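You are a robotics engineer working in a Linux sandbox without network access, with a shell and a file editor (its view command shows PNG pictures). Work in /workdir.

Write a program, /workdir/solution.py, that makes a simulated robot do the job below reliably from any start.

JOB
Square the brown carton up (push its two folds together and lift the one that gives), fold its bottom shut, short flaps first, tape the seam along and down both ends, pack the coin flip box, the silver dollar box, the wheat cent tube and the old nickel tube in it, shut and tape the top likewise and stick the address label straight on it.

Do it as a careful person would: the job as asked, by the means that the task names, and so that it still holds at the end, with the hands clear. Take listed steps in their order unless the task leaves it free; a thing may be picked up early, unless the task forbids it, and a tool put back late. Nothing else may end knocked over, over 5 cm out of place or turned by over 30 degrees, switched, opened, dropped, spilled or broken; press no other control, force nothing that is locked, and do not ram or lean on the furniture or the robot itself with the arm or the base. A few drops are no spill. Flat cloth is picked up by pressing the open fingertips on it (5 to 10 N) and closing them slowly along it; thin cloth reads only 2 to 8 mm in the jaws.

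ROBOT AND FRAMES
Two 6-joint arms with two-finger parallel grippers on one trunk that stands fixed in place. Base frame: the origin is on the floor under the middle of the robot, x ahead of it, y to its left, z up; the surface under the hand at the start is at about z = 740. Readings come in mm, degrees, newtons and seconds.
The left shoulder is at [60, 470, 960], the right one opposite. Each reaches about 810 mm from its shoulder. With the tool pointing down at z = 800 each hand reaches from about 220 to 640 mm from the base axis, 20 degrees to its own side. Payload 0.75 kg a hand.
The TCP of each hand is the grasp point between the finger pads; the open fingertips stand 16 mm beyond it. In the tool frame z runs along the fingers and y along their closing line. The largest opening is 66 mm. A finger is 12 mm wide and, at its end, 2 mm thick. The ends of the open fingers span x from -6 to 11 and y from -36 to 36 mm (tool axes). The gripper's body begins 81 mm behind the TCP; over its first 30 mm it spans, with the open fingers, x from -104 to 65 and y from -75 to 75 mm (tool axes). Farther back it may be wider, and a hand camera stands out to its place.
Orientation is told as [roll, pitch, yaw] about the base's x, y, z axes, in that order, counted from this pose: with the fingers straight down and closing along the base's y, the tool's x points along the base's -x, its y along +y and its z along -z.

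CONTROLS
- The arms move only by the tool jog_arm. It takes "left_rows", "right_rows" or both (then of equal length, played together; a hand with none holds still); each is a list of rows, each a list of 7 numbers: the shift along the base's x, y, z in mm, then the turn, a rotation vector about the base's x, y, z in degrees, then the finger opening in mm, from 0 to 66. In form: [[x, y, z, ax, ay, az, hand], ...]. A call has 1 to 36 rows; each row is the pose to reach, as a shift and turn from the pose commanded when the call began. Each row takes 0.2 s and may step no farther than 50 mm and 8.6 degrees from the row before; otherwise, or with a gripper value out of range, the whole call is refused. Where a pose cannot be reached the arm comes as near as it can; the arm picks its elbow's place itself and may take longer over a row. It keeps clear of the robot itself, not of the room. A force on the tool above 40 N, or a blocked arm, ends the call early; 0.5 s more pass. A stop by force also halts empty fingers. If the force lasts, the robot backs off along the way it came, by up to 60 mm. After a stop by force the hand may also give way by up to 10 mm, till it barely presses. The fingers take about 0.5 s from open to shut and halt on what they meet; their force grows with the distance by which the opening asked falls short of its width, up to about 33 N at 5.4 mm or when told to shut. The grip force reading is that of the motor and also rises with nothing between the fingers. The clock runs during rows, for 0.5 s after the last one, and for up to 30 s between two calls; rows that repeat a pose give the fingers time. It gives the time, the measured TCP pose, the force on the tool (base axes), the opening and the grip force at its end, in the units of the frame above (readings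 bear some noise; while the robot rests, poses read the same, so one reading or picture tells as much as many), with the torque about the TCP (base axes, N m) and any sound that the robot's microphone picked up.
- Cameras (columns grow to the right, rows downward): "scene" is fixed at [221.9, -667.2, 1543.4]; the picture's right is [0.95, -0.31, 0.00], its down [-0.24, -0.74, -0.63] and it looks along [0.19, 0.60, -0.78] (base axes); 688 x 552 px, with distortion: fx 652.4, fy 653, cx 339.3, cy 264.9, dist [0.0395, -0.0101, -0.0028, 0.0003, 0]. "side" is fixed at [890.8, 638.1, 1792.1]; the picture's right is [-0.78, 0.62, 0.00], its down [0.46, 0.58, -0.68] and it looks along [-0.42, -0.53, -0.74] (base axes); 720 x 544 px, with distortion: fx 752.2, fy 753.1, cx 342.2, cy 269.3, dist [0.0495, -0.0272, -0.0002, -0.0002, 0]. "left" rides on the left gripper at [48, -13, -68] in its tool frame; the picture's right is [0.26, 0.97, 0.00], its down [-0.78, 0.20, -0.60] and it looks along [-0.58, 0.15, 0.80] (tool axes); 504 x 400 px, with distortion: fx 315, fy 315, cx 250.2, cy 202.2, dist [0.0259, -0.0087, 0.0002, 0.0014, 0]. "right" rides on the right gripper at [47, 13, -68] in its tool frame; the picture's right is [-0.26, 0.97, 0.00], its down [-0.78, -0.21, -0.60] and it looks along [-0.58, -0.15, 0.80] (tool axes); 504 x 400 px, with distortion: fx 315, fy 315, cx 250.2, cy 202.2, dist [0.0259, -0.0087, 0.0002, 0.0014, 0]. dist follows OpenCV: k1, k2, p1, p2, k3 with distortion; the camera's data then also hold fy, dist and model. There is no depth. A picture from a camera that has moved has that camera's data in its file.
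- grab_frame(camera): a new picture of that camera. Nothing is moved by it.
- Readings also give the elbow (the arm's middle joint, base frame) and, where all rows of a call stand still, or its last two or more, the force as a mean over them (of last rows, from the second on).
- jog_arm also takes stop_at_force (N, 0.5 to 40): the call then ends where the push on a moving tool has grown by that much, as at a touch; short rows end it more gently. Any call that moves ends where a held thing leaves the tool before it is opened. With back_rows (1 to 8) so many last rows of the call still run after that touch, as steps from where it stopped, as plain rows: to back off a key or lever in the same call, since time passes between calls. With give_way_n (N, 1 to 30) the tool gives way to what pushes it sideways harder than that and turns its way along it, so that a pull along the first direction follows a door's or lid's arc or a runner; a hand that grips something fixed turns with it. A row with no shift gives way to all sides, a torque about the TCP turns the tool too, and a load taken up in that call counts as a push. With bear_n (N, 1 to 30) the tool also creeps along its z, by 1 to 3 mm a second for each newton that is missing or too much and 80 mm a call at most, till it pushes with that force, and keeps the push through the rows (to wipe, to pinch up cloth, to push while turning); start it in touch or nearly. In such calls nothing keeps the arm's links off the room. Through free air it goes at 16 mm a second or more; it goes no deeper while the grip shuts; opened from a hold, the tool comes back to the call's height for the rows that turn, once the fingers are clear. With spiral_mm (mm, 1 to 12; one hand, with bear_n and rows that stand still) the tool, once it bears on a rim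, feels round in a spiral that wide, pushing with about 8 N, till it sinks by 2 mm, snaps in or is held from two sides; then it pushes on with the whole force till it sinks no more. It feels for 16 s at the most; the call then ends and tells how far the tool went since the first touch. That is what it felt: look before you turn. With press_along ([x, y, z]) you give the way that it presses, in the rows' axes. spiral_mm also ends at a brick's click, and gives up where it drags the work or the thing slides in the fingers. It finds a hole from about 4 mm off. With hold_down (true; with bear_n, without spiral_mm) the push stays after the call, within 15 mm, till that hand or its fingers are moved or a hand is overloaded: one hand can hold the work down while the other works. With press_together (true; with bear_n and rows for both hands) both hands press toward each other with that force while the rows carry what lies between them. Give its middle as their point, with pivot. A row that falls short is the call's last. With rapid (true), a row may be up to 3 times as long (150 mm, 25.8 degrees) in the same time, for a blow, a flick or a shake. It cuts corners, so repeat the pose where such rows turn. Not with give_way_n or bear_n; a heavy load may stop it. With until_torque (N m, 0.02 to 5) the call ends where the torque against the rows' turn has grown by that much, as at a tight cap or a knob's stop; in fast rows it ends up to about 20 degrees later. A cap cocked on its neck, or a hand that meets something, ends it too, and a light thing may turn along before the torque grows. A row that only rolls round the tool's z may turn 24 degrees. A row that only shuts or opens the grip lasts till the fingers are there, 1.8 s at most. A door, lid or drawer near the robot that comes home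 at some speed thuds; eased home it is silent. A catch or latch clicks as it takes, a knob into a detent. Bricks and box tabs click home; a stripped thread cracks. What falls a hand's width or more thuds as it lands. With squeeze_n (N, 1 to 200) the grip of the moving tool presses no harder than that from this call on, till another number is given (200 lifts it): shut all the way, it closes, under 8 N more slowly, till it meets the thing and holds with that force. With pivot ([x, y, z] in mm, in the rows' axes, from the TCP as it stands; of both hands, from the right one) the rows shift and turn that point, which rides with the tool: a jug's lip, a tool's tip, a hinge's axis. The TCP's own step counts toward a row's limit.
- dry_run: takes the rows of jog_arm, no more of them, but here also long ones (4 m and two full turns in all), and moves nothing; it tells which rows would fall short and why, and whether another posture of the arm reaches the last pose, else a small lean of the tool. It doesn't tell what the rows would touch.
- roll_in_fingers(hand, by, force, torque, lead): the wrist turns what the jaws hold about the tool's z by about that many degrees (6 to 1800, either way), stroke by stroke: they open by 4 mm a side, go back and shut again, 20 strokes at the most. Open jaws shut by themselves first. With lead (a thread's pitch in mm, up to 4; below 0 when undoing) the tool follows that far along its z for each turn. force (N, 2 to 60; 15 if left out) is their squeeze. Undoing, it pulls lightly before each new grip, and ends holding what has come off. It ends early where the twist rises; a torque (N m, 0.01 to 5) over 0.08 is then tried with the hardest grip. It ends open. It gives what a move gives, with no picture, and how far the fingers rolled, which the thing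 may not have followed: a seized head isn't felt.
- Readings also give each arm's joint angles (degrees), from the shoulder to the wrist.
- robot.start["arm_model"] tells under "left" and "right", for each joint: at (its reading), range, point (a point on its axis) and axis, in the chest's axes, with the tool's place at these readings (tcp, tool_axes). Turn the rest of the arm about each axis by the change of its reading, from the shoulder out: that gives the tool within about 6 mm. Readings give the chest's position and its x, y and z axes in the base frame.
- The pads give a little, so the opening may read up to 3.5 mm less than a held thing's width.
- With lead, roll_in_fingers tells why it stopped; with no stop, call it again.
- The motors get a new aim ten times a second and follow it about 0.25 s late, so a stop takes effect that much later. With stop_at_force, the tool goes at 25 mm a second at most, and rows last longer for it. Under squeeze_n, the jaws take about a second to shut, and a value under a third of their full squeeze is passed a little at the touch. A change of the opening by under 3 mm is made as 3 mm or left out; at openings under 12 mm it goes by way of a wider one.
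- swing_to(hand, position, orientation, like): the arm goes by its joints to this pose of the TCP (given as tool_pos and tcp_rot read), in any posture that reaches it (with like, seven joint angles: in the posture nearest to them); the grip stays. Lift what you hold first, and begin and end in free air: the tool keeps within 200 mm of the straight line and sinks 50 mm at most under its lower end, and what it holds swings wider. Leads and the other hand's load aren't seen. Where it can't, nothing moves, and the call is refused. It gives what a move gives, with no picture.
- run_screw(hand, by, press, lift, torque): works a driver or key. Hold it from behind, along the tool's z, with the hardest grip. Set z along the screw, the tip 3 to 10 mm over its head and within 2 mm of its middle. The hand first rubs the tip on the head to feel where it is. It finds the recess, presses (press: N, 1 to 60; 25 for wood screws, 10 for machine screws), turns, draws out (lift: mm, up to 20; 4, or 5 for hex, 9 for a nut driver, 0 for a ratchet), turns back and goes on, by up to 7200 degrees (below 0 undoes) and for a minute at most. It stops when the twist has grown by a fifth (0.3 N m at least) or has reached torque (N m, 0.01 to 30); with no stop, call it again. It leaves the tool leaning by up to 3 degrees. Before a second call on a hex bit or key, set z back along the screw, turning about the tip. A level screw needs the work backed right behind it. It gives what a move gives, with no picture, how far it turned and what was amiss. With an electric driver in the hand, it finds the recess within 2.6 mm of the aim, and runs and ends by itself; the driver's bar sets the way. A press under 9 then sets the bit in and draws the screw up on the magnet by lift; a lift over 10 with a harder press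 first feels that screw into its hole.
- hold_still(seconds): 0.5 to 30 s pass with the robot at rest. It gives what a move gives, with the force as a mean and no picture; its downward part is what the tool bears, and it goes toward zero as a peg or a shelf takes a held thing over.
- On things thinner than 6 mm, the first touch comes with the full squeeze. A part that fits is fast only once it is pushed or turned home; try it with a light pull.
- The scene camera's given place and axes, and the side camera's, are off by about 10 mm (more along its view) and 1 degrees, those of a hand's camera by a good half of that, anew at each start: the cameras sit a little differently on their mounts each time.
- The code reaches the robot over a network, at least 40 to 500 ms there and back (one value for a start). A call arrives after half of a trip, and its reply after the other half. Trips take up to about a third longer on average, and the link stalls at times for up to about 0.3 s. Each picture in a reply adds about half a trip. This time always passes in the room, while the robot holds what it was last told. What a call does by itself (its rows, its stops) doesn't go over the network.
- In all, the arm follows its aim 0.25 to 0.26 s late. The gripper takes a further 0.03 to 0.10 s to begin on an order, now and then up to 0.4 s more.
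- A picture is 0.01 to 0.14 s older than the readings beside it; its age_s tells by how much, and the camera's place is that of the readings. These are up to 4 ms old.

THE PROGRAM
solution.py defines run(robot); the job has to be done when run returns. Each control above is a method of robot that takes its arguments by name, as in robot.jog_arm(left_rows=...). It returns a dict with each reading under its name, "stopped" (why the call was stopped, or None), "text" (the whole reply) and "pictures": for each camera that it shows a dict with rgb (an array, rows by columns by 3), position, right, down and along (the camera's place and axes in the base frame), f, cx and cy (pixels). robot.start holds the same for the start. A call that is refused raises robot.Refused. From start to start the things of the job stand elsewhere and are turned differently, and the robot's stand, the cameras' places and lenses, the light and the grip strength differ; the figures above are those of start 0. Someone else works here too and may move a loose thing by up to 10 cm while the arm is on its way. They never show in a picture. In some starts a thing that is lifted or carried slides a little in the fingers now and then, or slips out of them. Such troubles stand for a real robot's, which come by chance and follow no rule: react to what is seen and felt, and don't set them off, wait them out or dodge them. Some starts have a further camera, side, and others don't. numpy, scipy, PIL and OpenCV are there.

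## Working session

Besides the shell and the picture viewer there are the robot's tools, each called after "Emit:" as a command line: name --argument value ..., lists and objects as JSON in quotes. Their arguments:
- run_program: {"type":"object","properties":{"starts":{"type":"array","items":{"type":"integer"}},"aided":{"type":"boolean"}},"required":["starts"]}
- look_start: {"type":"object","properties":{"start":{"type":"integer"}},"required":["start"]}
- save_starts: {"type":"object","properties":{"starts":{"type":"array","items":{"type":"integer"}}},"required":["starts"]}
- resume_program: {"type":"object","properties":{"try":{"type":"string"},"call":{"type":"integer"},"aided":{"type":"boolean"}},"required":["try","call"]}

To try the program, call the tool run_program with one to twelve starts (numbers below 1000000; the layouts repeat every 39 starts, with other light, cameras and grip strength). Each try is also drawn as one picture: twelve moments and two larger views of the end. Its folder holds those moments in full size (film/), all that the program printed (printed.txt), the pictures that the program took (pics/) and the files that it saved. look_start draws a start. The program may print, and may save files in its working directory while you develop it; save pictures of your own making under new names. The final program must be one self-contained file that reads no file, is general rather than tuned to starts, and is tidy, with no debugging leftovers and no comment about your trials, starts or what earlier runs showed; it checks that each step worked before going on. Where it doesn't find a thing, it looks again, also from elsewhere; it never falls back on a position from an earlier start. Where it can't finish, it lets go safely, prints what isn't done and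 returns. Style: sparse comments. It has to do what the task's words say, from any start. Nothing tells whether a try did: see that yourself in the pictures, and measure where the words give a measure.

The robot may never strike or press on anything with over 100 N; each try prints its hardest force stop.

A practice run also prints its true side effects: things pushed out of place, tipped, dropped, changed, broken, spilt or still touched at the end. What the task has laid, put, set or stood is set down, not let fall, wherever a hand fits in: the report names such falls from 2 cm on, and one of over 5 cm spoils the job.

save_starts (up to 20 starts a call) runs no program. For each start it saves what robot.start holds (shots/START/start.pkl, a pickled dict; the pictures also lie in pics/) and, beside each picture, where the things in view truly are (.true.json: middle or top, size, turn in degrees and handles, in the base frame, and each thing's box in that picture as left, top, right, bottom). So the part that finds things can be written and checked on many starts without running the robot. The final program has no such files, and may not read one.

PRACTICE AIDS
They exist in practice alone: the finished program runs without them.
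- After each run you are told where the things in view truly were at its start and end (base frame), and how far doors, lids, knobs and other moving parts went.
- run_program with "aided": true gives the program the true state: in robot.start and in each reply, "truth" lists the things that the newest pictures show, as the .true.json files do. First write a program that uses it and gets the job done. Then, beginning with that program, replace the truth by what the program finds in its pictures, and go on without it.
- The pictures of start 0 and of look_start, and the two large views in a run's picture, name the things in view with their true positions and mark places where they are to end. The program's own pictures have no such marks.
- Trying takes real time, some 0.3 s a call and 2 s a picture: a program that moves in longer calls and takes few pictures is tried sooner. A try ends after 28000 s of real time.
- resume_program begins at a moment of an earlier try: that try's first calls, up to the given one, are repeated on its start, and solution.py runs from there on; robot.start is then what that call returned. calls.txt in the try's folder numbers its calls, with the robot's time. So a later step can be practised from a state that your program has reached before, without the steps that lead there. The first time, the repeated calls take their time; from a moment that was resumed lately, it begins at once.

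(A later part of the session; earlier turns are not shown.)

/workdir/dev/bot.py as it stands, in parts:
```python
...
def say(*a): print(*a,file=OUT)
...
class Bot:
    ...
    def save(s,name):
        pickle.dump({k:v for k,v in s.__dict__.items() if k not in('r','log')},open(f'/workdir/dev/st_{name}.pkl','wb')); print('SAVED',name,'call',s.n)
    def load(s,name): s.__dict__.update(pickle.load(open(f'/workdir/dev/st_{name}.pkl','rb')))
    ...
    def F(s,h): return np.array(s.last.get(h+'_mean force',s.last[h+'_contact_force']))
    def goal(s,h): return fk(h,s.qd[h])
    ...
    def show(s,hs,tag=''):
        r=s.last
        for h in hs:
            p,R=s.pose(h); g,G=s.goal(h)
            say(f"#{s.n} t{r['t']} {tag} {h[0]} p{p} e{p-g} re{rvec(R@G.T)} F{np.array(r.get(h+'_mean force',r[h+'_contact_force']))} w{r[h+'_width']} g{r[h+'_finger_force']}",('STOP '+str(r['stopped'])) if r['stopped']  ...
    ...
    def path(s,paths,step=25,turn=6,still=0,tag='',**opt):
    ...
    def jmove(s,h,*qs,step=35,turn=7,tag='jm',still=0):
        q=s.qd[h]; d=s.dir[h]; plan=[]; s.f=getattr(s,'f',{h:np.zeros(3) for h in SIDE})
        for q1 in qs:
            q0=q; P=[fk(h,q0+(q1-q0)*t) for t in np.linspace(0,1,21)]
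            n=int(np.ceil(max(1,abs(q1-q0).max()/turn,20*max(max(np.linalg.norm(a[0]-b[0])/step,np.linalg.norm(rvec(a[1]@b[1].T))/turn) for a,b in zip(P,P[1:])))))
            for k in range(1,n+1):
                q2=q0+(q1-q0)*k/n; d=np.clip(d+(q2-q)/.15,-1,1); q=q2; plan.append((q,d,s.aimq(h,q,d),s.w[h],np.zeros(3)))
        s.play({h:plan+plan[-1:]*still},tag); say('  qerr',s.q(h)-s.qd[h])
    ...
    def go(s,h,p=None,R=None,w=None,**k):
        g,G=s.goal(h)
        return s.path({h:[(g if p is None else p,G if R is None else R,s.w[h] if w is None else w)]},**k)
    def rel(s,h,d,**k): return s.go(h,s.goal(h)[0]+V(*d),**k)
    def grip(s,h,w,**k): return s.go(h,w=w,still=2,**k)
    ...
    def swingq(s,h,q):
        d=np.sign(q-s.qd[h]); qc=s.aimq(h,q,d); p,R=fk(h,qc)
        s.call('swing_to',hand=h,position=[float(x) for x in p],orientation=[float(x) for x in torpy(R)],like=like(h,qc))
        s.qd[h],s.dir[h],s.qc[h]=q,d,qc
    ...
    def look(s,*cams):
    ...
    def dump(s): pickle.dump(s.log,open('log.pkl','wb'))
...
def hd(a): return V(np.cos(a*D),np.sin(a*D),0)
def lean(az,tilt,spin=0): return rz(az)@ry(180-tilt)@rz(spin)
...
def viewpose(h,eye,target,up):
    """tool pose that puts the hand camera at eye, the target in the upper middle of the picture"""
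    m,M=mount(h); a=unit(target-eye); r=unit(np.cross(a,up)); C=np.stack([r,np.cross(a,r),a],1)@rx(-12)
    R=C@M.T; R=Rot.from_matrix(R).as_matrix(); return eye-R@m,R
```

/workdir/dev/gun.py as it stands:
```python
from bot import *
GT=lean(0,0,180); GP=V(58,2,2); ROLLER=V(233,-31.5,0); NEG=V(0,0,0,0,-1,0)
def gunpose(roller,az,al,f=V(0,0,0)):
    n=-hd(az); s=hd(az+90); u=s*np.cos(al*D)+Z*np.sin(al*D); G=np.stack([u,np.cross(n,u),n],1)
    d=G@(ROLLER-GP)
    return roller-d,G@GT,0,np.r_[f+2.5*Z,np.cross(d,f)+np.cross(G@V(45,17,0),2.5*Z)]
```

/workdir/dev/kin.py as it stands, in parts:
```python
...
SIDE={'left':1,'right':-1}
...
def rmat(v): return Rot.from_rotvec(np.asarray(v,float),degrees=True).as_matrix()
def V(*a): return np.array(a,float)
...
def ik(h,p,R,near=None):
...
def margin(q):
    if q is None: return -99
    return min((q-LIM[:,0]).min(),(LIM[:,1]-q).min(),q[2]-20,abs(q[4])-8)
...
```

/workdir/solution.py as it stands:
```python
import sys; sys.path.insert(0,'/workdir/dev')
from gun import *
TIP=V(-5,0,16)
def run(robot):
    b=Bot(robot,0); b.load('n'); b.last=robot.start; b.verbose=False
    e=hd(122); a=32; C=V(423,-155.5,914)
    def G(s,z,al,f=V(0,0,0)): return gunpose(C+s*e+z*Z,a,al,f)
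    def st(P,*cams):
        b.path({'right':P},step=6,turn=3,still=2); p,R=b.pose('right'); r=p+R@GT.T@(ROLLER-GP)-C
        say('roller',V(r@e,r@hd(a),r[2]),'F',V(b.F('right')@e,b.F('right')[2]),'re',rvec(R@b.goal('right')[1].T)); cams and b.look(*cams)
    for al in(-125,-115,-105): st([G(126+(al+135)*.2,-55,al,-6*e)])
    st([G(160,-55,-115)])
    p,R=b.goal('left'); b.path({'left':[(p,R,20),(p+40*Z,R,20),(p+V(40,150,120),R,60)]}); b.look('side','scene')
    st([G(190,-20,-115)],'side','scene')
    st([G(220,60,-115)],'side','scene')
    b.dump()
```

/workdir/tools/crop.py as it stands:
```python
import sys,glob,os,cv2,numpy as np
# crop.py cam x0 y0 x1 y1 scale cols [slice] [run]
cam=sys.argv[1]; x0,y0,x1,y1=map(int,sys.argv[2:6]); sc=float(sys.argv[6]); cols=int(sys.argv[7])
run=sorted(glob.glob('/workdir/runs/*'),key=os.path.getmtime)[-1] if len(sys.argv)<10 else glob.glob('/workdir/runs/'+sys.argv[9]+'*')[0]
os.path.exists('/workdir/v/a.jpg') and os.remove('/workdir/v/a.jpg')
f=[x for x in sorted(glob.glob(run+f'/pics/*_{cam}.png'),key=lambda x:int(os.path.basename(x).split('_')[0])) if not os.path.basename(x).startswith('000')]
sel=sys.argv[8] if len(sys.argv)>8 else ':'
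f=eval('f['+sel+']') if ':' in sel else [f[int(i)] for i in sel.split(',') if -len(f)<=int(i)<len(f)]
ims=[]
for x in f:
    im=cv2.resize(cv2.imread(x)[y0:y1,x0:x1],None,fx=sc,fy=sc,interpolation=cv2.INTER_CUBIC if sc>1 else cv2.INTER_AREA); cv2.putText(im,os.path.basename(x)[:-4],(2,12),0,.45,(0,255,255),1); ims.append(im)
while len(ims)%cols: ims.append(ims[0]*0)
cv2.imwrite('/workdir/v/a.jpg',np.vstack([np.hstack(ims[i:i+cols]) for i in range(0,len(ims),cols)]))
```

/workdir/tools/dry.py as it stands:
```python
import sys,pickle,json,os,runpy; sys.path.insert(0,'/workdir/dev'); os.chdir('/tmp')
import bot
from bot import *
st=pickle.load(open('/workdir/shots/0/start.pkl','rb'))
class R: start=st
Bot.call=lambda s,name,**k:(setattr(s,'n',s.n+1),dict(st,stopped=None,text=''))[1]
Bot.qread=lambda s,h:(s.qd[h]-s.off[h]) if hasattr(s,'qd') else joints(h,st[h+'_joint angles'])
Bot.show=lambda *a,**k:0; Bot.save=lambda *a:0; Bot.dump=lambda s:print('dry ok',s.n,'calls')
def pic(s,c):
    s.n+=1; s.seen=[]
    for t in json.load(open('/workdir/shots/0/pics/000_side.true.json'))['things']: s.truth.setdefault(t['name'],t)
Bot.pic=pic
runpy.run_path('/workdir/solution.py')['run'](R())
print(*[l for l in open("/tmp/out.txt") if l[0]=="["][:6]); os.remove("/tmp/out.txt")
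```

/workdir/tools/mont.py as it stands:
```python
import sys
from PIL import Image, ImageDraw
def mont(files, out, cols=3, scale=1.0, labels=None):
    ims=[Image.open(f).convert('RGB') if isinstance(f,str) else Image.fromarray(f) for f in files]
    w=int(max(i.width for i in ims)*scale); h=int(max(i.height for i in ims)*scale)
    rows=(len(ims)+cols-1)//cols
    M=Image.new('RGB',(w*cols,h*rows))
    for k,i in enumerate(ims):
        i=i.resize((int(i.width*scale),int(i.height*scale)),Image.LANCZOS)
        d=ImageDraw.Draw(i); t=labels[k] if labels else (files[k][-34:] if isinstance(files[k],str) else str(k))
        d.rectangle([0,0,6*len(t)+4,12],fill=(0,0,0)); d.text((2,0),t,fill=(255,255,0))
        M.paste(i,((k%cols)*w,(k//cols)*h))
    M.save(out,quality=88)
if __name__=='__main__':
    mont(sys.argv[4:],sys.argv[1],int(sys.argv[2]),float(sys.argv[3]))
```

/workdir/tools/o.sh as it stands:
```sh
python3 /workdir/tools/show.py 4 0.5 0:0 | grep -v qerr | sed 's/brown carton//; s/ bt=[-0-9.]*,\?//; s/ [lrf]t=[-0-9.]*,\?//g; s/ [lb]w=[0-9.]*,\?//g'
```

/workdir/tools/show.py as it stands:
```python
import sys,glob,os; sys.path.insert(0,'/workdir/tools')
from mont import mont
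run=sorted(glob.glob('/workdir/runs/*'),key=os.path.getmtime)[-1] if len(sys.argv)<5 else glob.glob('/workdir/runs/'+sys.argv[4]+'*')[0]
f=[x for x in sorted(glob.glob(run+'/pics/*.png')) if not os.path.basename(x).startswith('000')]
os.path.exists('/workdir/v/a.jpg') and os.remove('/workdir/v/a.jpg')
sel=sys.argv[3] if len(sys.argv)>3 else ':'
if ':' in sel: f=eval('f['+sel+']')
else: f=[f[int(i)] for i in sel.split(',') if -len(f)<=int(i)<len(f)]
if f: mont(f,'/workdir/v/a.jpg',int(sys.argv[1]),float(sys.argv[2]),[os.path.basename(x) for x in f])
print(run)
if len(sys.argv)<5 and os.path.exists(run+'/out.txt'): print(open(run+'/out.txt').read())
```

View /workdir/v/a.jpg

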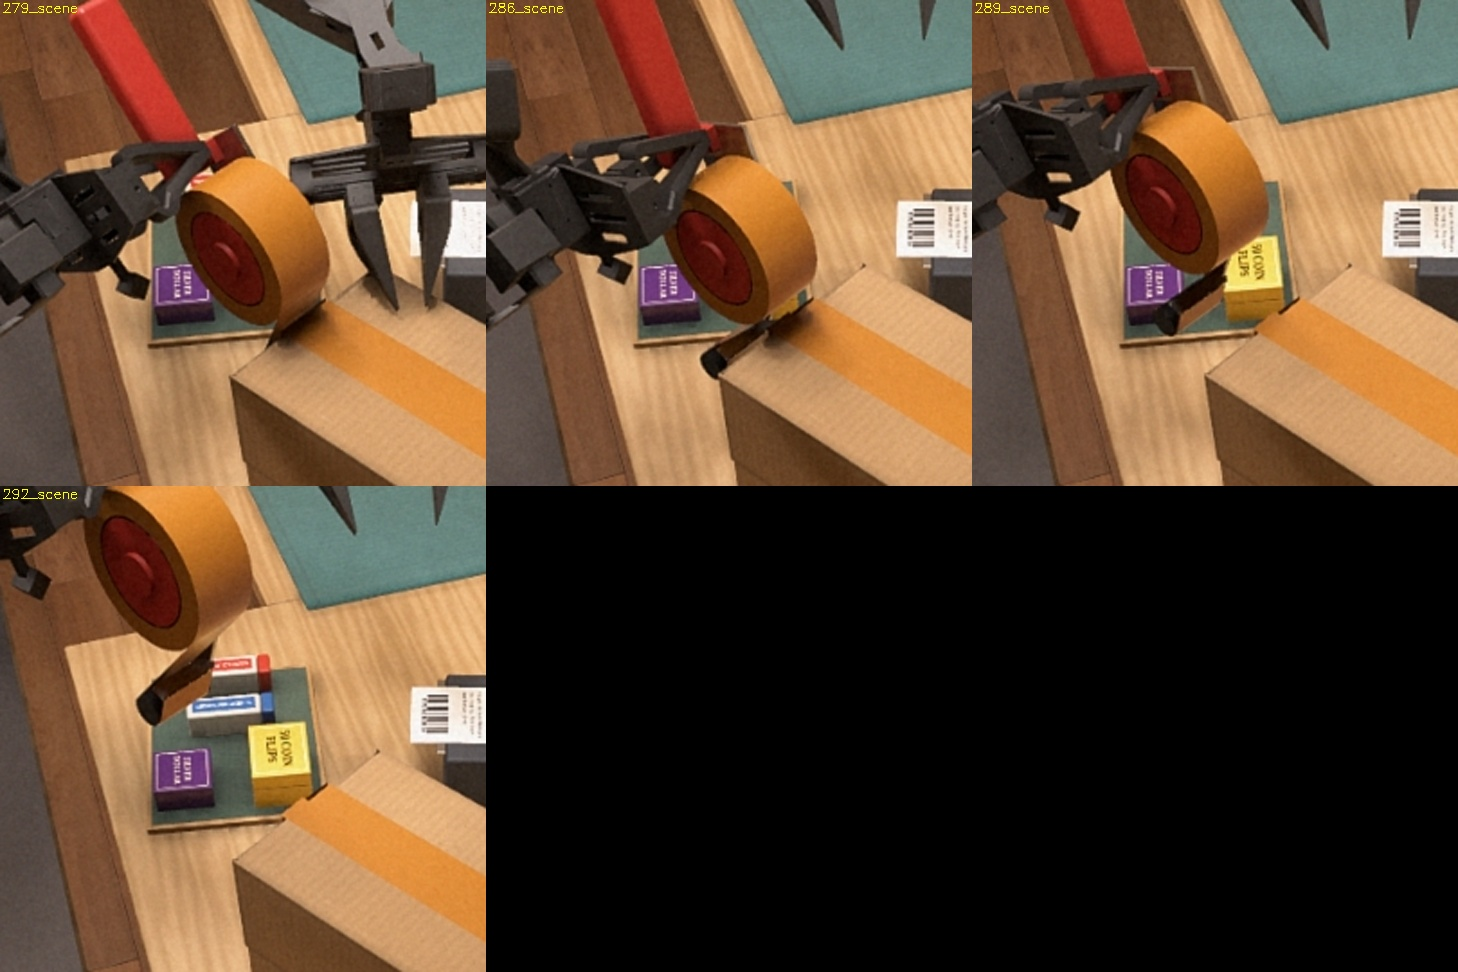

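```bash
cd /workdir; python3 - <<'E'
s=open('solution.py').read()
i=s.index("    for al in(-125")
s=s[:i]+"""    st([G(150,-55,-135)],'scene')
    st([G(175,-40,-135)],'scene')
    st([G(200,20,-125)],'scene')
    st([G(160,160,-100)],'scene')
    p,R=b.goal('left'); b.path({'left':[(p,R,20),(p+40*Z,R,20),(p+V(40,150,120),R,60)]})
    st([G(-60,200,-80)],'scene')
    b.path({'left':[(*viewpose('left',V(330,130,1000),C+112*e-30*Z,Z*1.),60)]},still=1); b.pic('left'); b.pic('side')
    b.dump()
"""
open('solution.py','w').write(s)
E
python3 tools/dry.py
```

```text
Traceback (most recent call last):
  File "/workdir/tools/dry.py", line 13, in <module>
    runpy.run_path('/workdir/solution.py')['run'](R())
    ~~~~~~~~~~~~~~~~~~~~~~~~~~~~~~~~~~~~~~~~~~~~~^^^^^
  File "/workdir/solution.py", line 16, in run
    st([G(-60,200,-80)],'scene')
    ~~^^^^^^^^^^^^^^^^^^^^^^^^^^
  File "/workdir/solution.py", line 9, in st
    b.path({'right':P},step=6,turn=3,still=2); p,R=b.pose('right'); r=p+R@GT.T@(ROLLER-GP)-C
    ~~~~~~^^^^^^^^^^^^^^^^^^^^^^^^^^^^^^^^^^^
  File "/workdir/dev/bot.py", line 57, in path
    if margin(q2)<0: raise RuntimeError(f'unreachable {h} {p} {torpy(R)} {q2}')
                     ^^^^^^^^^^^^^^^^^^^^^^^^^^^^^^^^^^^^^^^^^^^^^^^^^^^^^^^^^^
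RuntimeError: unreachable right [ 443.3 -191.7 1272.3] [ 90.  -85.8 -58. ] [ 38.9 -16.1 104.7 101.5  -7.  -97.4]
```

```bash
cd /workdir; sed -i 's/st(\[G(160,160,-100)\]/st([G(160,70,-100)]/; s/G(-60,200,-80)/G(-100,70,-70)/' solution.py; python3 tools/dry.py
```

```text
dry ok 241 calls
```

Emit:
resume_program --try "050_start0" --call 226 --aided true

```text
start 0: the program ran to its end; ended at 369 s after 15 calls; force stops 0; side effects: tape gun is still touched; picture: runs/052_start0/film.png
truly, at the start (base frame, mm): brown carton middle [442.0, -169.0, 742.0], turned -94.0 degrees; coin flip box middle [390.0, 138.0, 768.0], turned -101.0 degrees; brown carton inside top [400.0, -166.0, 818.0], turned -94.0 degrees; silver dollar box middle [300.0, 156.0, 761.0], turned -101.0 degrees; wheat cent tube middle [376.0, 288.0, 762.0], turned -101.0 degrees; old nickel tube middle [364.0, 229.0, 762.0], turned -101.0 degrees; address label middle [564.0, 96.0, 815.0], turned -111.0 degrees; goods board middle [360.0, 207.0, 744.0], turned -101.0 degrees; brown carton left bottom flap middle [362.0, -129.0, 748.0], turned to 0.0 degrees (shut 90.0, open 0.0); brown carton front bottom flap middle [356.0, -164.0, 742.0], turned to 0.0 degrees (shut 90.0, open 0.0); brown carton left wall middle [444.0, -134.0, 748.0], turned to 2.0 degrees (shut 90.0, open 0.0); brown carton back bottom flap middle [347.0, -313.0, 751.0], turned to 0.0 degrees (shut 90.0, open 0.0); brown carton back wall middle [433.0, -319.0, 751.0], turned to 178.0 degrees (shut 90.0, open 0.0); label feeder middle [588.0, 87.0, 777.0], turned -111.0 degrees; brown carton left top flap middle [526.0, -139.0, 748.0], turned to 0.0 degrees (shut 90.0, open 0.0); brown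 carton right bottom flap middle [348.0, -349.0, 744.0], turned to -0.0 degrees (shut 90.0, open 0.0)
truly, at the end (base frame, mm): brown carton middle [491.0, -115.0, 864.0], turned 122.0 degrees; coin flip box middle [390.0, 140.0, 768.0], turned -102.0 degrees; brown carton inside top [425.0, -156.0, 906.0], turned 122.0 degrees; silver dollar box middle [300.0, 156.0, 761.0], turned -101.0 degrees; wheat cent tube middle [376.0, 288.0, 762.0], turned -101.0 degrees; old nickel tube middle [364.0, 229.0, 762.0], turned -101.0 degrees; address label middle [564.0, 96.0, 815.0], turned -111.0 degrees; red tape gun middle [524.0, -320.0, 1094.0], turned 122.0 degrees; brown carton right wall middle [365.0, -58.0, 864.0], turned to 87.4 degrees (shut 90.0, open 0.0); brown carton right bottom flap middle [383.0, -91.0, 906.0], turned to 94.0 degrees (shut 90.0, open 0.0); brown carton right top flap middle [365.0, -58.0, 782.0], turned to -0.0 degrees (shut 90.0, open 0.0); brown carton front bottom flap middle [458.0, -136.0, 912.0], turned to 90.3 degrees (shut 90.0, open 0.0); goods board middle [360.0, 207.0, 744.0], turned -101.0 degrees; brown carton back bottom flap middle [389.0, -171.0, 912.0], turned to 90.2 degrees (shut 90.0, open 0.0); brown carton left bottom flap middle [464.0, -215.0, 908.0], turned to 90.7 degrees (shut 90.0, open 0.0); brown carton back wall middle [357.0, -191.0, 864.0], turned to 92.6 degrees (shut 90.0, open 0.0)
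truly, parts that move: brown carton left bottom flap turns from 90 (shut) to 0 (open) degrees: 0 at the start, 0 to 91 on the way, 90.7 at the end; brown carton front bottom flap turns from 90 (shut) to 0 (open) degrees: 0 at the start, 0 to 90.3 on the way, 90.3 at the end; brown carton left wall turns from 90 (shut) to 0 (open) degrees: 2 at the start, 2 to 87.4 on the way, 87.4 at the end; brown carton back bottom flap turns from 90 (shut) to 0 (open) degrees: 0 at the start, 0 to 90.3 on the way, 90.2 at the end; brown carton back wall turns from 90 (shut) to 0 (open) degrees: 178 at the start, 92.6 to 178 on the way, 92.6 at the end; brown carton left top flap turns from 90 (shut) to 0 (open) degrees: 0 at the start, 0 to 0 on the way, 0 at the end; brown carton right bottom flap turns from 90 (shut) to 0 (open) degrees: -0 at the start, -0 to 94 on the way, 94 at the end; brown carton right wall turns from 90 (shut) to 0 (open) degrees: 87.4 at the start, 87.4 to 87.4 on the way, 87.4 at the end
```

```bash
cd /workdir; sh tools/o.sh | grep -v LOOK; python3 tools/crop.py scene 130 60 370 290 1.4 5 -5:; cp v/a.jpg v/b.jpg; python3 tools/show.py 2 0.8 -2: >/dev/null; python3 -c "
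import cv2,numpy as np
a=cv2.imread('v/a.jpg');b=cv2.imread('v/b.jpg');w=max(a.shape[1],b.shape[1])
cv2.imwrite('v/a.jpg',np.vstack([np.pad(x,((0,0),(0,w-x.shape[1]),(0,0))) for x in(b,a)]))"
```

```text
/workdir/runs/052_start0
roller [150.7  -1.4 -56.8] F [-4.2 -2.5] re [ 0.6  0.4 -0.1]
roller [176.2  -1.  -43.4] F [-4.7 -2.8] re [ 0.8  0.6 -0.1]
roller [201.3  -1.7  12.9] F [ 1.5 -8.2] re [ 0.3  0.6 -0.3]
roller [162.4  -0.6  64.1] F [ 5.  -4.5] re [ 0.1  0.5 -0.2]
roller [-99.9  -1.7  67.6] F [ 1.9 -4.8] re [-0.2  0.1  0.3]
```

View /workdir/v/a.jpg

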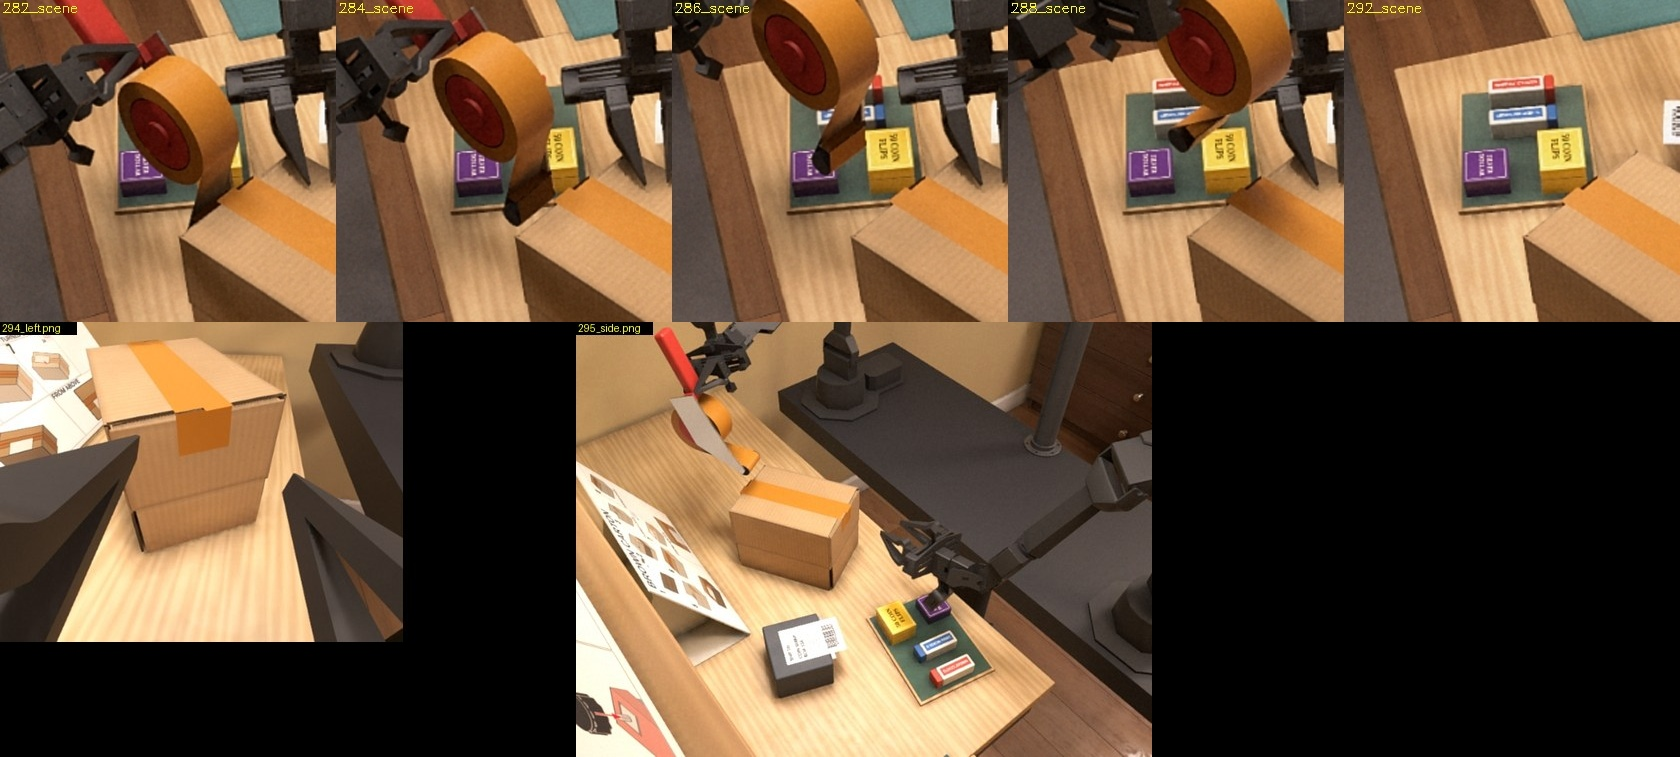

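```bash
cd /workdir; cat > /tmp/scan.py <<'E'
import sys,os; sys.path.insert(0,'/workdir/dev'); os.chdir('/tmp')
from bot import *
def pose(h,C,az,t,phi,s0):
    e=hd(az); o=e*SIDE[h]; Rl=lean(az+(180 if h=='left' else 0),90,180)
    R=rmat(e*phi)@Rl; R=rmat(np.cross(Z,-o)*t)@R
    return C+112*o-16*R[:,2],R
for az0,az1 in((122,100),(122,110),(110,100),(110,110)):
  for sg in(1,-1):
    seq=[(V(423,-155,858),az0,25,0),(V(410,-140,930),az0,25,0)]+[(V(400,-130,930),az1,0,sg*p) for p in range(0,181,15)]+[(V(410,-140,930),az0,35,sg*180),(V(420,-150,795),az0,35,sg*180)]
    for h in SIDE:
      for br in(1,-1):
        Q=[]
        for a,b in zip(seq,seq[1:]):
            for k in np.linspace(0,1,6): Q.append(ik(h,*pose(h,*[x+(y-x)*k for x,y in zip(a,b)],0),V(0,0,0,0,br,0)))
        if any(q is None for q in Q): continue
        Q=np.array(Q); j=abs(np.diff(Q,axis=0)).max(); m=min(margin(q) for q in Q)
        if j<40 and m>0: print(az0,az1,sg,h,br,'margin %.0f jump %.0f'%(m,j),Q.min(0)[1:].round(),Q.max(0)[1:].round())
E
python3 /tmp/scan.py
```

```text
122 100 1 right -1 margin 5 jump 8 [  34.   70. -131. -100. -144.] [ 53. 109. -96. -86.  60.]
122 100 -1 right 1 margin 17 jump 8 [  34.   70.   49.   86. -144.] [ 53. 109.  84. 100.  57.]
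122 110 1 right -1 margin 4 jump 6 [  37.   70. -131. -101. -137.] [  53.   94. -102.  -86.   60.]
122 110 -1 right 1 margin 17 jump 6 [  37.   70.   49.   86. -137.] [ 53.  94.  78. 101.  57.]
110 100 1 left -1 margin 6 jump 39 [ 22.  99.  38. -61. -95.] [ 41. 111. 105. -14. 157.]
110 100 1 right -1 margin 11 jump 6 [  27.   90. -126.  -94. -144.] [ 44. 109. -96. -74.  59.]
110 100 -1 left 1 margin 6 jump 39 [  22.   99. -142.   14.  -41.] [ 41. 111. -75.  61. 157.]
110 100 -1 right 1 margin 26 jump 6 [  27.   90.   54.   74. -144.] [ 44. 109.  84.  94.  54.]
110 110 1 right -1 margin 4 jump 6 [  27.   90. -126. -101. -137.] [  44.   94. -102.  -74.   59.]
110 110 -1 right 1 margin 25 jump 6 [  27.   90.   54.   74. -137.] [ 44.  94.  78. 101.  54.]
```

```bash
cd /workdir; cat > solution.py <<'E'
import sys; sys.path.insert(0,'/workdir/dev')
from gun import *
TIP=V(-5,0,16)
def run(robot):
    b=Bot(robot,0); b.load('n'); b.last=robot.start; b.verbose=False
    e=hd(122); a=32; C=V(423,-155.5,914)
    def G(s,z,al,f=V(0,0,0)): return gunpose(C+s*e+z*Z,a,al,f)
    b.path({'right':[G(128,-55,-128,-4*e),G(170,-50,-130),G(190,10,-120),G(160,70,-100),G(-60,70,-70)]},step=12)
    p,R=b.goal('left'); b.path({'left':[(p,R,20),(p+40*Z,R,20),(p+V(-40,150,120),R,0)]})
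    b.jmove('right',V(-15,-25,115,-30,-15,110)); b.swingq('right',V(-15,-25,115,-30,15,110))
    R=rz(16)@GT; p=V(379,-621,769)+rz(16)@V(53,0,2)
    b.jmove('right',ik('right',p+200*Z,R)); b.path({'right':[(p+20*Z,R,0,2.5*Z),(p,R,0)]},still=2); b.show(['right']); b.go('right',w=50,still=3); b.rel('right',(0,0,200)); b.look('side'); b.grip('right',0)
    b.save('o')
    C=V(425,-156,0); m=hd(a); Rs={'left':lean(272,60),'right':lean(87,60)}
    def P(h,x,z,f=10,gap=0,up=.45): o=e*SIDE[h]; return (C+x*m+(740+z)*Z+(112+gap)*o-Rs[h]@TIP,Rs[h],0,-f*o+up*Z)
    def both(pts,**k):
        b.path({h:[P(h,*x) for x in pts] for h in SIDE},still=2,**k)
        say(*[V(*(b.pose(h)[0]+b.pose(h)[1]@TIP-C-740*Z)@np.stack([e,m,Z],1)) for h in SIDE],*[V(*b.F(h)@np.stack([e,m,Z],1)) for h in SIDE]); b.look('side')
    for h in SIDE: b.jmove(h,ik(h,P(h,0,220,0,40)[0],Rs[h]))
    both([(0,114,0,30)]); both([(0,114,0,0),(0,114,10)],step=10)
    both([(0,128),(-110,128),(-110,113)],step=12)
    def arc(x0,r0,z0,ts): return [(x0+r0-r0*np.cos(t*D)+z0*np.sin(t*D),z0*np.cos(t*D)+r0*np.sin(t*D)-3) for t in ts]
    for ts in(range(5,31,5),range(35,61,5),range(65,91,5)): both(arc(-110,77,114,ts),step=12)
    both([(81,88),(-75,88),(-75,75)],step=12)
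    for ts in(range(5,31,5),range(35,61,5),range(65,91,5)): both(arc(-75,60,77,ts),step=12)
    both([(62,75),(0,75),(0,58)],step=12); both([(0,58,0,0),(0,58,0,30),(0,200,0,50)])
    b.save('p'); b.dump()
E
python3 tools/dry.py
```

```text
dry ok 264 calls
[142.   0. 114.] [-142.   -0.  114.] [ 0.1 -0.2  0.2] [ 1.  -0.2 -0.4]
 [112.   0. 114.] [-112.    0.  114.] [ 0.1 -0.2  0.2] [ 1.  -0.2 -0.4]
 [ 112. -110.  113.] [-112. -110.  113.] [ 0.1 -0.2  0.2] [ 1.  -0.2 -0.4]
 [112.  -42.7 134.2] [-112.   -42.7  134.2] [ 0.1 -0.2  0.2] [ 1.  -0.2 -0.4]
 [112.   27.2 120.7] [-112.    27.2  120.7] [ 0.1 -0.2  0.2] [ 1.  -0.2 -0.4]
 [112.  81.  74.] [-112.   81.   74.] [ 0.1 -0.2  0.2] [ 1.  -0.2 -0.4]
```

Emit:
resume_program --try "050_start0" --call 226 --aided true

```text
start 0: the program ran to its end; ended at 411 s after 38 calls; force stops 0; side effects: none; picture: runs/053_start0/film.png
truly, at the start (base frame, mm): brown carton middle [442.0, -169.0, 742.0], turned -94.0 degrees; coin flip box middle [390.0, 138.0, 768.0], turned -101.0 degrees; brown carton inside top [400.0, -166.0, 818.0], turned -94.0 degrees; silver dollar box middle [300.0, 156.0, 761.0], turned -101.0 degrees; wheat cent tube middle [376.0, 288.0, 762.0], turned -101.0 degrees; old nickel tube middle [364.0, 229.0, 762.0], turned -101.0 degrees; address label middle [564.0, 96.0, 815.0], turned -111.0 degrees; goods board middle [360.0, 207.0, 744.0], turned -101.0 degrees; brown carton left bottom flap middle [362.0, -129.0, 748.0], turned to 0.0 degrees (shut 90.0, open 0.0); brown carton front bottom flap middle [356.0, -164.0, 742.0], turned to 0.0 degrees (shut 90.0, open 0.0); brown carton left wall middle [444.0, -134.0, 748.0], turned to 2.0 degrees (shut 90.0,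 open 0.0); brown carton back bottom flap middle [347.0, -313.0, 751.0], turned to 0.0 degrees (shut 90.0, open 0.0); brown carton back wall middle [433.0, -319.0, 751.0], turned to 178.0 degrees (shut 90.0, open 0.0); label feeder middle [588.0, 87.0, 777.0], turned -111.0 degrees; brown carton left top flap middle [526.0, -139.0, 748.0], turned to 0.0 degrees (shut 90.0, open 0.0); brown carton right bottom flap middle [348.0, -349.0, 744.0], turned to -0.0 degrees (shut 90.0, open 0.0)
truly, at the end (base frame, mm): brown carton middle [466.0, -130.0, 864.0], turned 125.0 degrees; coin flip box middle [390.0, 140.0, 768.0], turned -102.0 degrees; brown carton inside top [402.0, -174.0, 906.0], turned 125.0 degrees; silver dollar box middle [300.0, 156.0, 761.0], turned -101.0 degrees; wheat cent tube middle [376.0, 288.0, 762.0], turned -101.0 degrees; old nickel tube middle [364.0, 229.0, 762.0], turned -101.0 degrees; address label middle [564.0, 96.0, 815.0], turned -111.0 degrees; brown carton left wall middle [464.0, -263.0, 864.0], turned to 87.4 degrees (shut 90.0, open 0.0); brown carton left bottom flap middle [444.0, -231.0, 908.0], turned to 90.1 degrees (shut 90.0, open 0.0); brown carton right wall middle [337.0, -79.0, 864.0], turned to 87.4 degrees (shut 90.0, open 0.0); brown carton right bottom flap middle [357.0, -111.0, 906.0], turned to 93.9 degrees (shut 90.0, open 0.0); brown carton left top flap middle [464.0, -262.0, 782.0], turned to 1.4 degrees (shut 90.0, open 0.0); brown carton front bottom flap middle [434.0, -152.0, 912.0], turned to 90.2 degrees (shut 90.0, open 0.0); brown carton right top flap middle [337.0, -80.0, 782.0], turned to 1.3 degrees (shut 90.0, open 0.0); brown carton back bottom flap middle [367.0, -190.0, 912.0], turned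 to 90.0 degrees (shut 90.0, open 0.0); brown carton back wall middle [336.0, -212.0, 864.0], turned to 92.6 degrees (shut 90.0, open 0.0)
truly, parts that move: brown carton left bottom flap turns from 90 (shut) to 0 (open) degrees: 0 at the start, 0 to 91 on the way, 90.1 at the end; brown carton front bottom flap turns from 90 (shut) to 0 (open) degrees: 0 at the start, 0 to 90.3 on the way, 90.2 at the end; brown carton left wall turns from 90 (shut) to 0 (open) degrees: 2 at the start, 2 to 87.4 on the way, 87.4 at the end; brown carton back bottom flap turns from 90 (shut) to 0 (open) degrees: 0 at the start, 0 to 90.3 on the way, 90 at the end; brown carton back wall turns from 90 (shut) to 0 (open) degrees: 178 at the start, 92.6 to 178 on the way, 92.6 at the end; brown carton left top flap turns from 90 (shut) to 0 (open) degrees: 0 at the start, 0 to 2.3 on the way, 1.4 at the end; brown carton right bottom flap turns from 90 (shut) to 0 (open) degrees: -0 at the start, -0 to 94 on the way, 93.9 at the end; brown carton right wall turns from 90 (shut) to 0 (open) degrees: 87.4 at the start, 87.4 to 87.4 on the way, 87.4 at the end
SAVED o call 237
SAVED p call 264
```

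```bash
cd /workdir; sh tools/o.sh | cut -c1-150; python3 tools/crop.py side 130 60 480 360 0.9 5 -11:
```

```text
/workdir/runs/053_start0
#233 t356.9  r p[ 429.3 -607.2  770.7] e[-0.7 -0.8 -0.3] re[-0.2 -0.1 -0.3] F[ 0.2 -0.2  0.6] w21.8 g33.0 
#236 LOOK [490, -116, 864] y122 t90, bb=90, fb=90, rb=94, rw=87, red tape gun[466, -578, 769] y17 t0 intool [-50.6   1.1 199.8] [ 42.9 -17.  199.7]
[141.5   0.6 115.1] [-143.1    0.3  115.5] [ 3.7 -0.6  1.9] [-0.9  0.5  1.6]
#242 LOOK [490, -116, 864] y122 t90, bb=90, fb=90, lb=91, rb=94, rw=87
[111.8   1.  114.6] [-111.4   -0.1  114.8] [14.1 -0.2  1.9] [-10.5   1.7  -2.7]
#244 LOOK [490, -117, 864] y123 t90, bb=90, fb=90, lb=90, rb=94, rw=87
[ 112.2 -108.6  114.1] [-110.5 -109.7  114.9] [14.6  0.9  2.6] [-10.1   0.4   2.5]
#246 LOOK [395, -174, 864] y123 t90, bb=90, fb=90, lb=90, rb=94, rw=87
[111.3 -42.7 133.3] [-112.3  -43.1  134.8] [ 8.4 -0.2 -4. ] [-7.6 -3.6  1.1]
#248 LOOK [452, -140, 878] y123 t92, bb=90, fb=90, lb=90, rb=94, rw=87
[110.8  25.9 123.4] [-113.    25.8  120.7] [14.  -1.5  1.9] [-7.5 -4.6  1.2]
#250 LOOK [508, -104, 867] y125 t90, bb=90, fb=90, lb=90, rb=94, rw=87
[109.   75.4  82.2] [-113.8   81.    78.2] [14.8 -2.3  6.6] [-7.6 -5.6  4.1]
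#252 LOOK [537, -85, 864] y126 t90, fb=90, lb=90, rb=94, rw=87
[109.5 -75.6  82. ] [-112.4  -73.7   78.8] [16.4  1.   7. ] [-9.9 -1.8  5.2]
#254 LOOK [407, -166, 864] y125 t90, fb=90, lb=90, rb=94, rw=87
[111.5 -27.4  93.3] [-110.7  -30.1   93.1] [ 7.7  0.1 -4. ] [-6.9 -3.4  1.3]
#256 LOOK [441, -143, 882] y124 t96, fb=90, lb=90, rb=94, rw=87
[111.   22.3  89.2] [-111.3   20.1   88.3] [13.4 -1.   2.2] [-7.4 -4.1  1.2]
#258 LOOK [485, -116, 875] y124 t94, fb=90, lb=90, rb=94, rw=87
[108.2  59.   63.7] [-113.6   61.6   59.2] [11.3 -1.3  3.8] [-7.7 -4.8  3.9]
#260 LOOK [517, -99, 864] y126 t90, fb=90, lb=90, rb=94, rw=87
[110.6   0.3  61.8] [-110.8   -0.3   59.4] [14.2 -0.3  3.7] [-8.1 -3.4  3.1]
#262 LOOK [465, -129, 864] y125 t90, fb=90, lb=90, rb=94, rw=87
[162.2  -0.9 199.4] [-161.6   -1.   200.2] [-0.5  0.3 -2.7] [ 0.2  0.7 -2.6]
#264 LOOK [466, -130, 864] y125 t90, bb=90, fb=90, lb=90, rb=94, rw=87
```

View /workdir/v/a.jpg

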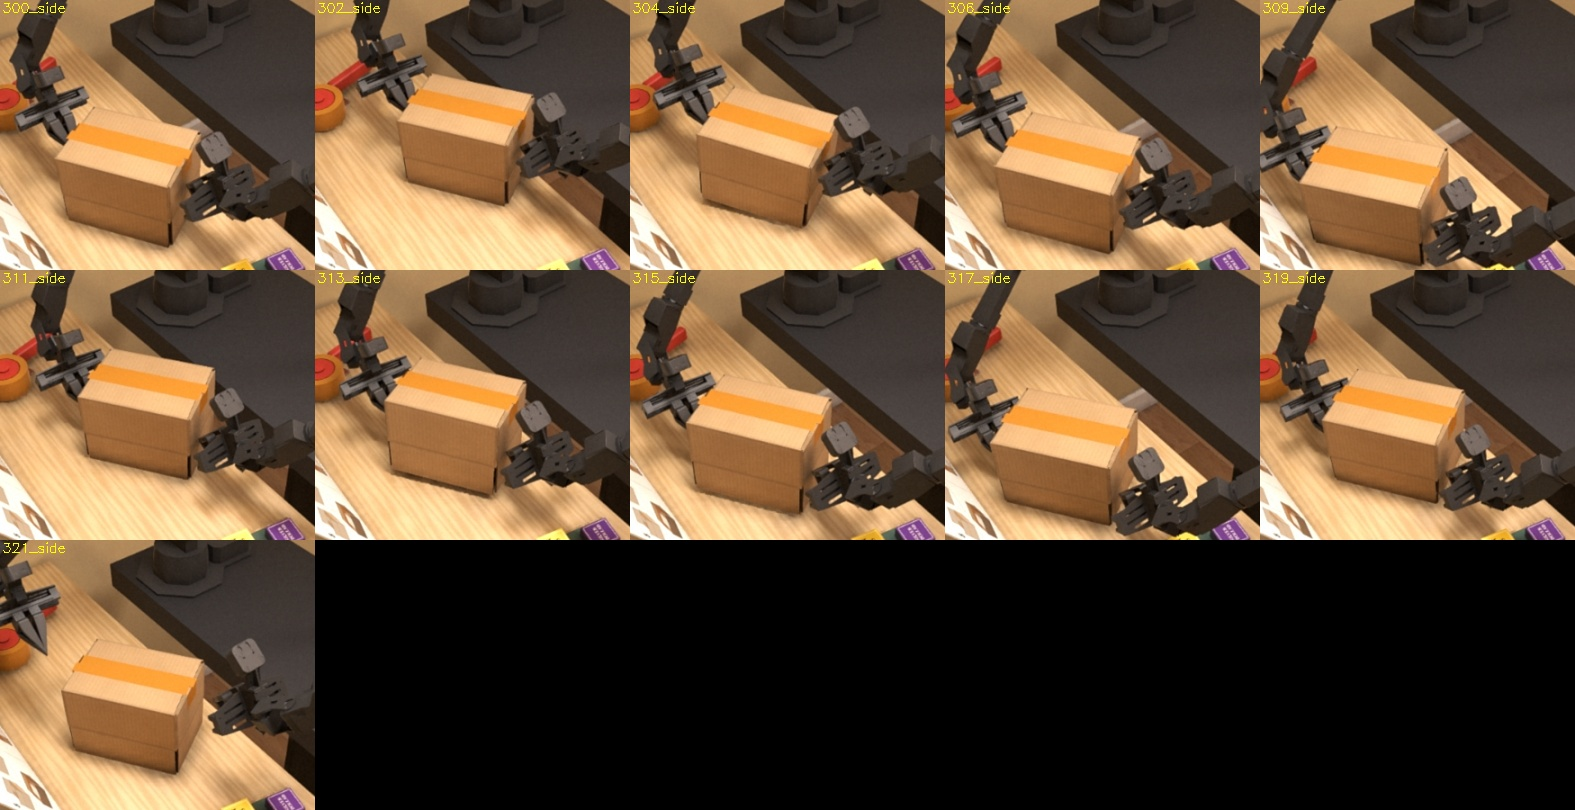

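```bash
cd /workdir; cat > solution.py <<'E'
import sys; sys.path.insert(0,'/workdir/dev')
from gun import *
TIP=V(-5,0,16)
def run(robot):
    b=Bot(robot,0); b.load('o'); b.last=robot.start; b.verbose=False
    e=hd(122); a=32
    C=V(425,-156,0); m=hd(a); Rs={'left':lean(272,60),'right':lean(87,60)}
    def P(h,x,z,f=7,gap=0,up=.45): o=e*SIDE[h]; return (C+x*m+(740+z)*Z+(112+gap)*o-Rs[h]@TIP,Rs[h],0,-f*o+up*Z)
    def both(pts,**k):
        b.path({h:[P(h,*x) for x in pts] for h in SIDE},still=2,**k)
        say(*[V(*(b.pose(h)[0]+b.pose(h)[1]@TIP-C-740*Z)@np.stack([e,m,Z],1)) for h in SIDE],*[V(*b.F(h)@np.stack([e,m,Z],1)) for h in SIDE]); b.look('side')
    for h in SIDE: b.jmove(h,ik(h,P(h,-53,220,0,40)[0],Rs[h]))
    both([(-53,95,0,30),(-53,95,0,0),(-53,95)],step=10)
    both([(-153,97)],step=12)
    def arc(x0,r0,z0,ts): return [(x0+r0-r0*np.cos(t*D)+z0*np.sin(t*D),z0*np.cos(t*D)+r0*np.sin(t*D)-2) for t in ts]
    for ts in(range(5,31,5),range(35,61,5),range(65,91,5)): both(arc(-153,130,95,ts),step=12)
    both([(-90,132)],step=12)
    for ts in(range(5,31,5),range(35,61,5),range(65,91,5)): both(arc(-90,79,130,ts),step=12)
    both([(53,80)],step=12); both([(53,78,0,0),(53,78,0,30),(53,200,0,50)])
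    b.save('p'); b.dump()
E
python3 tools/dry.py | head -1
```

```text
dry ok 262 calls
```

Emit:
resume_program --try "053_start0" --call 237 --aided true

```text
start 0: the program ran to its end; ended at 412 s after 25 calls; force stops 0; side effects: none; picture: runs/054_start0/film.png
truly, at the start (base frame, mm): brown carton middle [442.0, -169.0, 742.0], turned -94.0 degrees; coin flip box middle [390.0, 138.0, 768.0], turned -101.0 degrees; brown carton inside top [400.0, -166.0, 818.0], turned -94.0 degrees; silver dollar box middle [300.0, 156.0, 761.0], turned -101.0 degrees; wheat cent tube middle [376.0, 288.0, 762.0], turned -101.0 degrees; old nickel tube middle [364.0, 229.0, 762.0], turned -101.0 degrees; address label middle [564.0, 96.0, 815.0], turned -111.0 degrees; goods board middle [360.0, 207.0, 744.0], turned -101.0 degrees; brown carton left bottom flap middle [362.0, -129.0, 748.0], turned to 0.0 degrees (shut 90.0, open 0.0); brown carton front bottom flap middle [356.0, -164.0, 742.0], turned to 0.0 degrees (shut 90.0, open 0.0); brown carton left wall middle [444.0, -134.0, 748.0], turned to 2.0 degrees (shut 90.0, open 0.0); brown carton back bottom flap middle [347.0, -313.0, 751.0], turned to 0.0 degrees (shut 90.0, open 0.0); brown carton back wall middle [433.0, -319.0, 751.0], turned to 178.0 degrees (shut 90.0, open 0.0); label feeder middle [588.0, 87.0, 777.0], turned -111.0 degrees; brown carton left top flap middle [526.0, -139.0, 748.0], turned to 0.0 degrees (shut 90.0, open 0.0); brown carton right bottom flap middle [348.0, -349.0, 744.0], turned to -0.0 degrees (shut 90.0, open 0.0)
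truly, at the end (base frame, mm): brown carton middle [438.0, -139.0, 790.0], turned 117.0 degrees; coin flip box middle [390.0, 140.0, 768.0], turned -102.0 degrees; silver dollar box middle [300.0, 156.0, 761.0], turned -101.0 degrees; wheat cent tube middle [376.0, 288.0, 762.0], turned -101.0 degrees; old nickel tube middle [364.0, 229.0, 762.0], turned -101.0 degrees; address label middle [564.0, 96.0, 815.0], turned -111.0 degrees; brown carton right top flap middle [455.0, -2.0, 872.0], turned to -0.0 degrees (shut 90.0, open 0.0); brown carton left top flap middle [556.0, -202.0, 872.0], turned to 0.0 degrees (shut 90.0, open 0.0); brown carton right wall middle [455.0, -2.0, 790.0], turned to 87.4 degrees (shut 90.0, open 0.0); brown carton left wall middle [556.0, -202.0, 790.0], turned to 87.4 degrees (shut 90.0, open 0.0); brown carton front top flap middle [439.0, -139.0, 876.0], turned to 1.0 degrees (shut 90.0, open 0.0); carton leaflet middle [716.0, -247.0, 873.0], turned -92.0 degrees; brown carton back top flap middle [572.0, -65.0, 876.0], turned to 1.0 degrees (shut 90.0, open 0.0); brown carton right bottom flap middle [473.0, -35.0, 747.0], turned to 92.3 degrees (shut 90.0, open 0.0); brown carton left bottom flap middle [537.0, -168.0, 746.0], turned to 89.9 degrees (shut 90.0, open 0.0); brown carton back wall middle [572.0, -64.0, 790.0], turned to 92.6 degrees (shut 90.0, open 0.0)
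truly, parts that move: brown carton left bottom flap turns from 90 (shut) to 0 (open) degrees: 0 at the start, 0 to 91 on the way, 89.9 at the end; brown carton front bottom flap turns from 90 (shut) to 0 (open) degrees: 0 at the start, 0 to 90.3 on the way, 90.2 at the end; brown carton left wall turns from 90 (shut) to 0 (open) degrees: 2 at the start, 2 to 87.4 on the way, 87.4 at the end; brown carton back bottom flap turns from 90 (shut) to 0 (open) degrees: 0 at the start, 0 to 90.3 on the way, 90 at the end; brown carton back wall turns from 90 (shut) to 0 (open) degrees: 178 at the start, 92.6 to 178 on the way, 92.6 at the end; brown carton left top flap turns from 90 (shut) to 0 (open) degrees: 0 at the start, 0 to 0 on the way, 0 at the end; brown carton right bottom flap turns from 90 (shut) to 0 (open) degrees: -0 at the start, -0 to 94 on the way, 92.3 at the end; brown carton right wall turns from 90 (shut) to 0 (open) degrees: 87.4 at the start, 87.4 to 87.4 on the way, 87.4 at the end
SAVED p call 262
```

```bash
cd /workdir; sh tools/o.sh | cut -c1-100; python3 tools/crop.py side 130 60 480 360 0.9 5 -10:
```

```text
/workdir/runs/054_start0
[110.7 -53.5  96.6] [-112.6  -52.4   95.8] [9.9 0.3 1.3] [-8.   2.7 -3.8]
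#242 LOOK [490, -118, 864] y123 t90, bb=90, lb=90, rb=94, rw=87
[ 111.3 -151.8   99.1] [-111.8 -151.8   97. ] [11.5  2.   2.9] [-8.7  2.4 -4.2]
#244 LOOK [406, -170, 865] y123 t90, bb=90, lb=90, rb=94, rw=87
[111.6 -88.5 145.6] [-111.6  -89.4  145.9] [-0.2 -0.6 -3.7] [-5.  -2.6  0.2]
#246 LOOK [455, -138, 851] y124 t62, bb=90, lb=90, rb=94, rw=87
[110.7  -3.8 160.2] [-109.    -6.5  159.1] [10.  -1.1  1. ] [-3.9 -3.6  0.9]
#248 LOOK [450, -147, 742] y120 t1, bb=90, lb=90, rb=93, rw=87
[111.3  70.9 129.6] [-112.9   71.5  130.9] [10.9 -1.9  1.7] [-4.7 -5.4  2.4]
#250 LOOK [504, -112, 742] y123 t0, bb=90, lb=90, rb=93, rw=87
[112.7 -89.8 130.4] [-110.7  -89.4  132.7] [ 2.9  0.3 -3.4] [-8.7  4.  -3.5]
#252 LOOK [372, -196, 744] y121 t1, bb=90, lb=90, rb=93, rw=87
[112.2 -14.3 150.5] [-112.1  -15.4  151. ] [ 7.2 -0.5 -1.5] [-4.4 -4.2  0.9]
#254 LOOK [414, -175, 757] y121 t13, bb=90, lb=90, rb=92, rw=87
[111.5  61.  133.3] [-112.7   61.4  133.4] [11.5 -1.9  1.5] [-4.6 -4.8  2.7]
#256 LOOK [455, -141, 757] y121 t19, bb=90, lb=90, rb=92, rw=87
[111.1 117.9  78.7] [-113.2  117.8   78.5] [10.7 -1.9  2.3] [-4.4 -5.9  2.4]
#258 LOOK [460, -131, 783] y118 t60, bb=90, fb=90, lb=90, rb=92, rw=87
[112.2  53.4  78.8] [-111.6   53.1   80.9] [ 0.8  2.3 -4.5] [-9.5  5.  -3.4]
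#260 LOOK [411, -161, 780] y118 t53, bb=90, fb=90, lb=90, rb=92, rw=87
[161.3  52.4 200.7] [-161.3   53.5  202.7] [-4.2  0.8 -2.2] [-1.   1.7 -3. ]
#262 LOOK [438, -139, 790] y117 t90, lb=90, rb=92, rw=87
```

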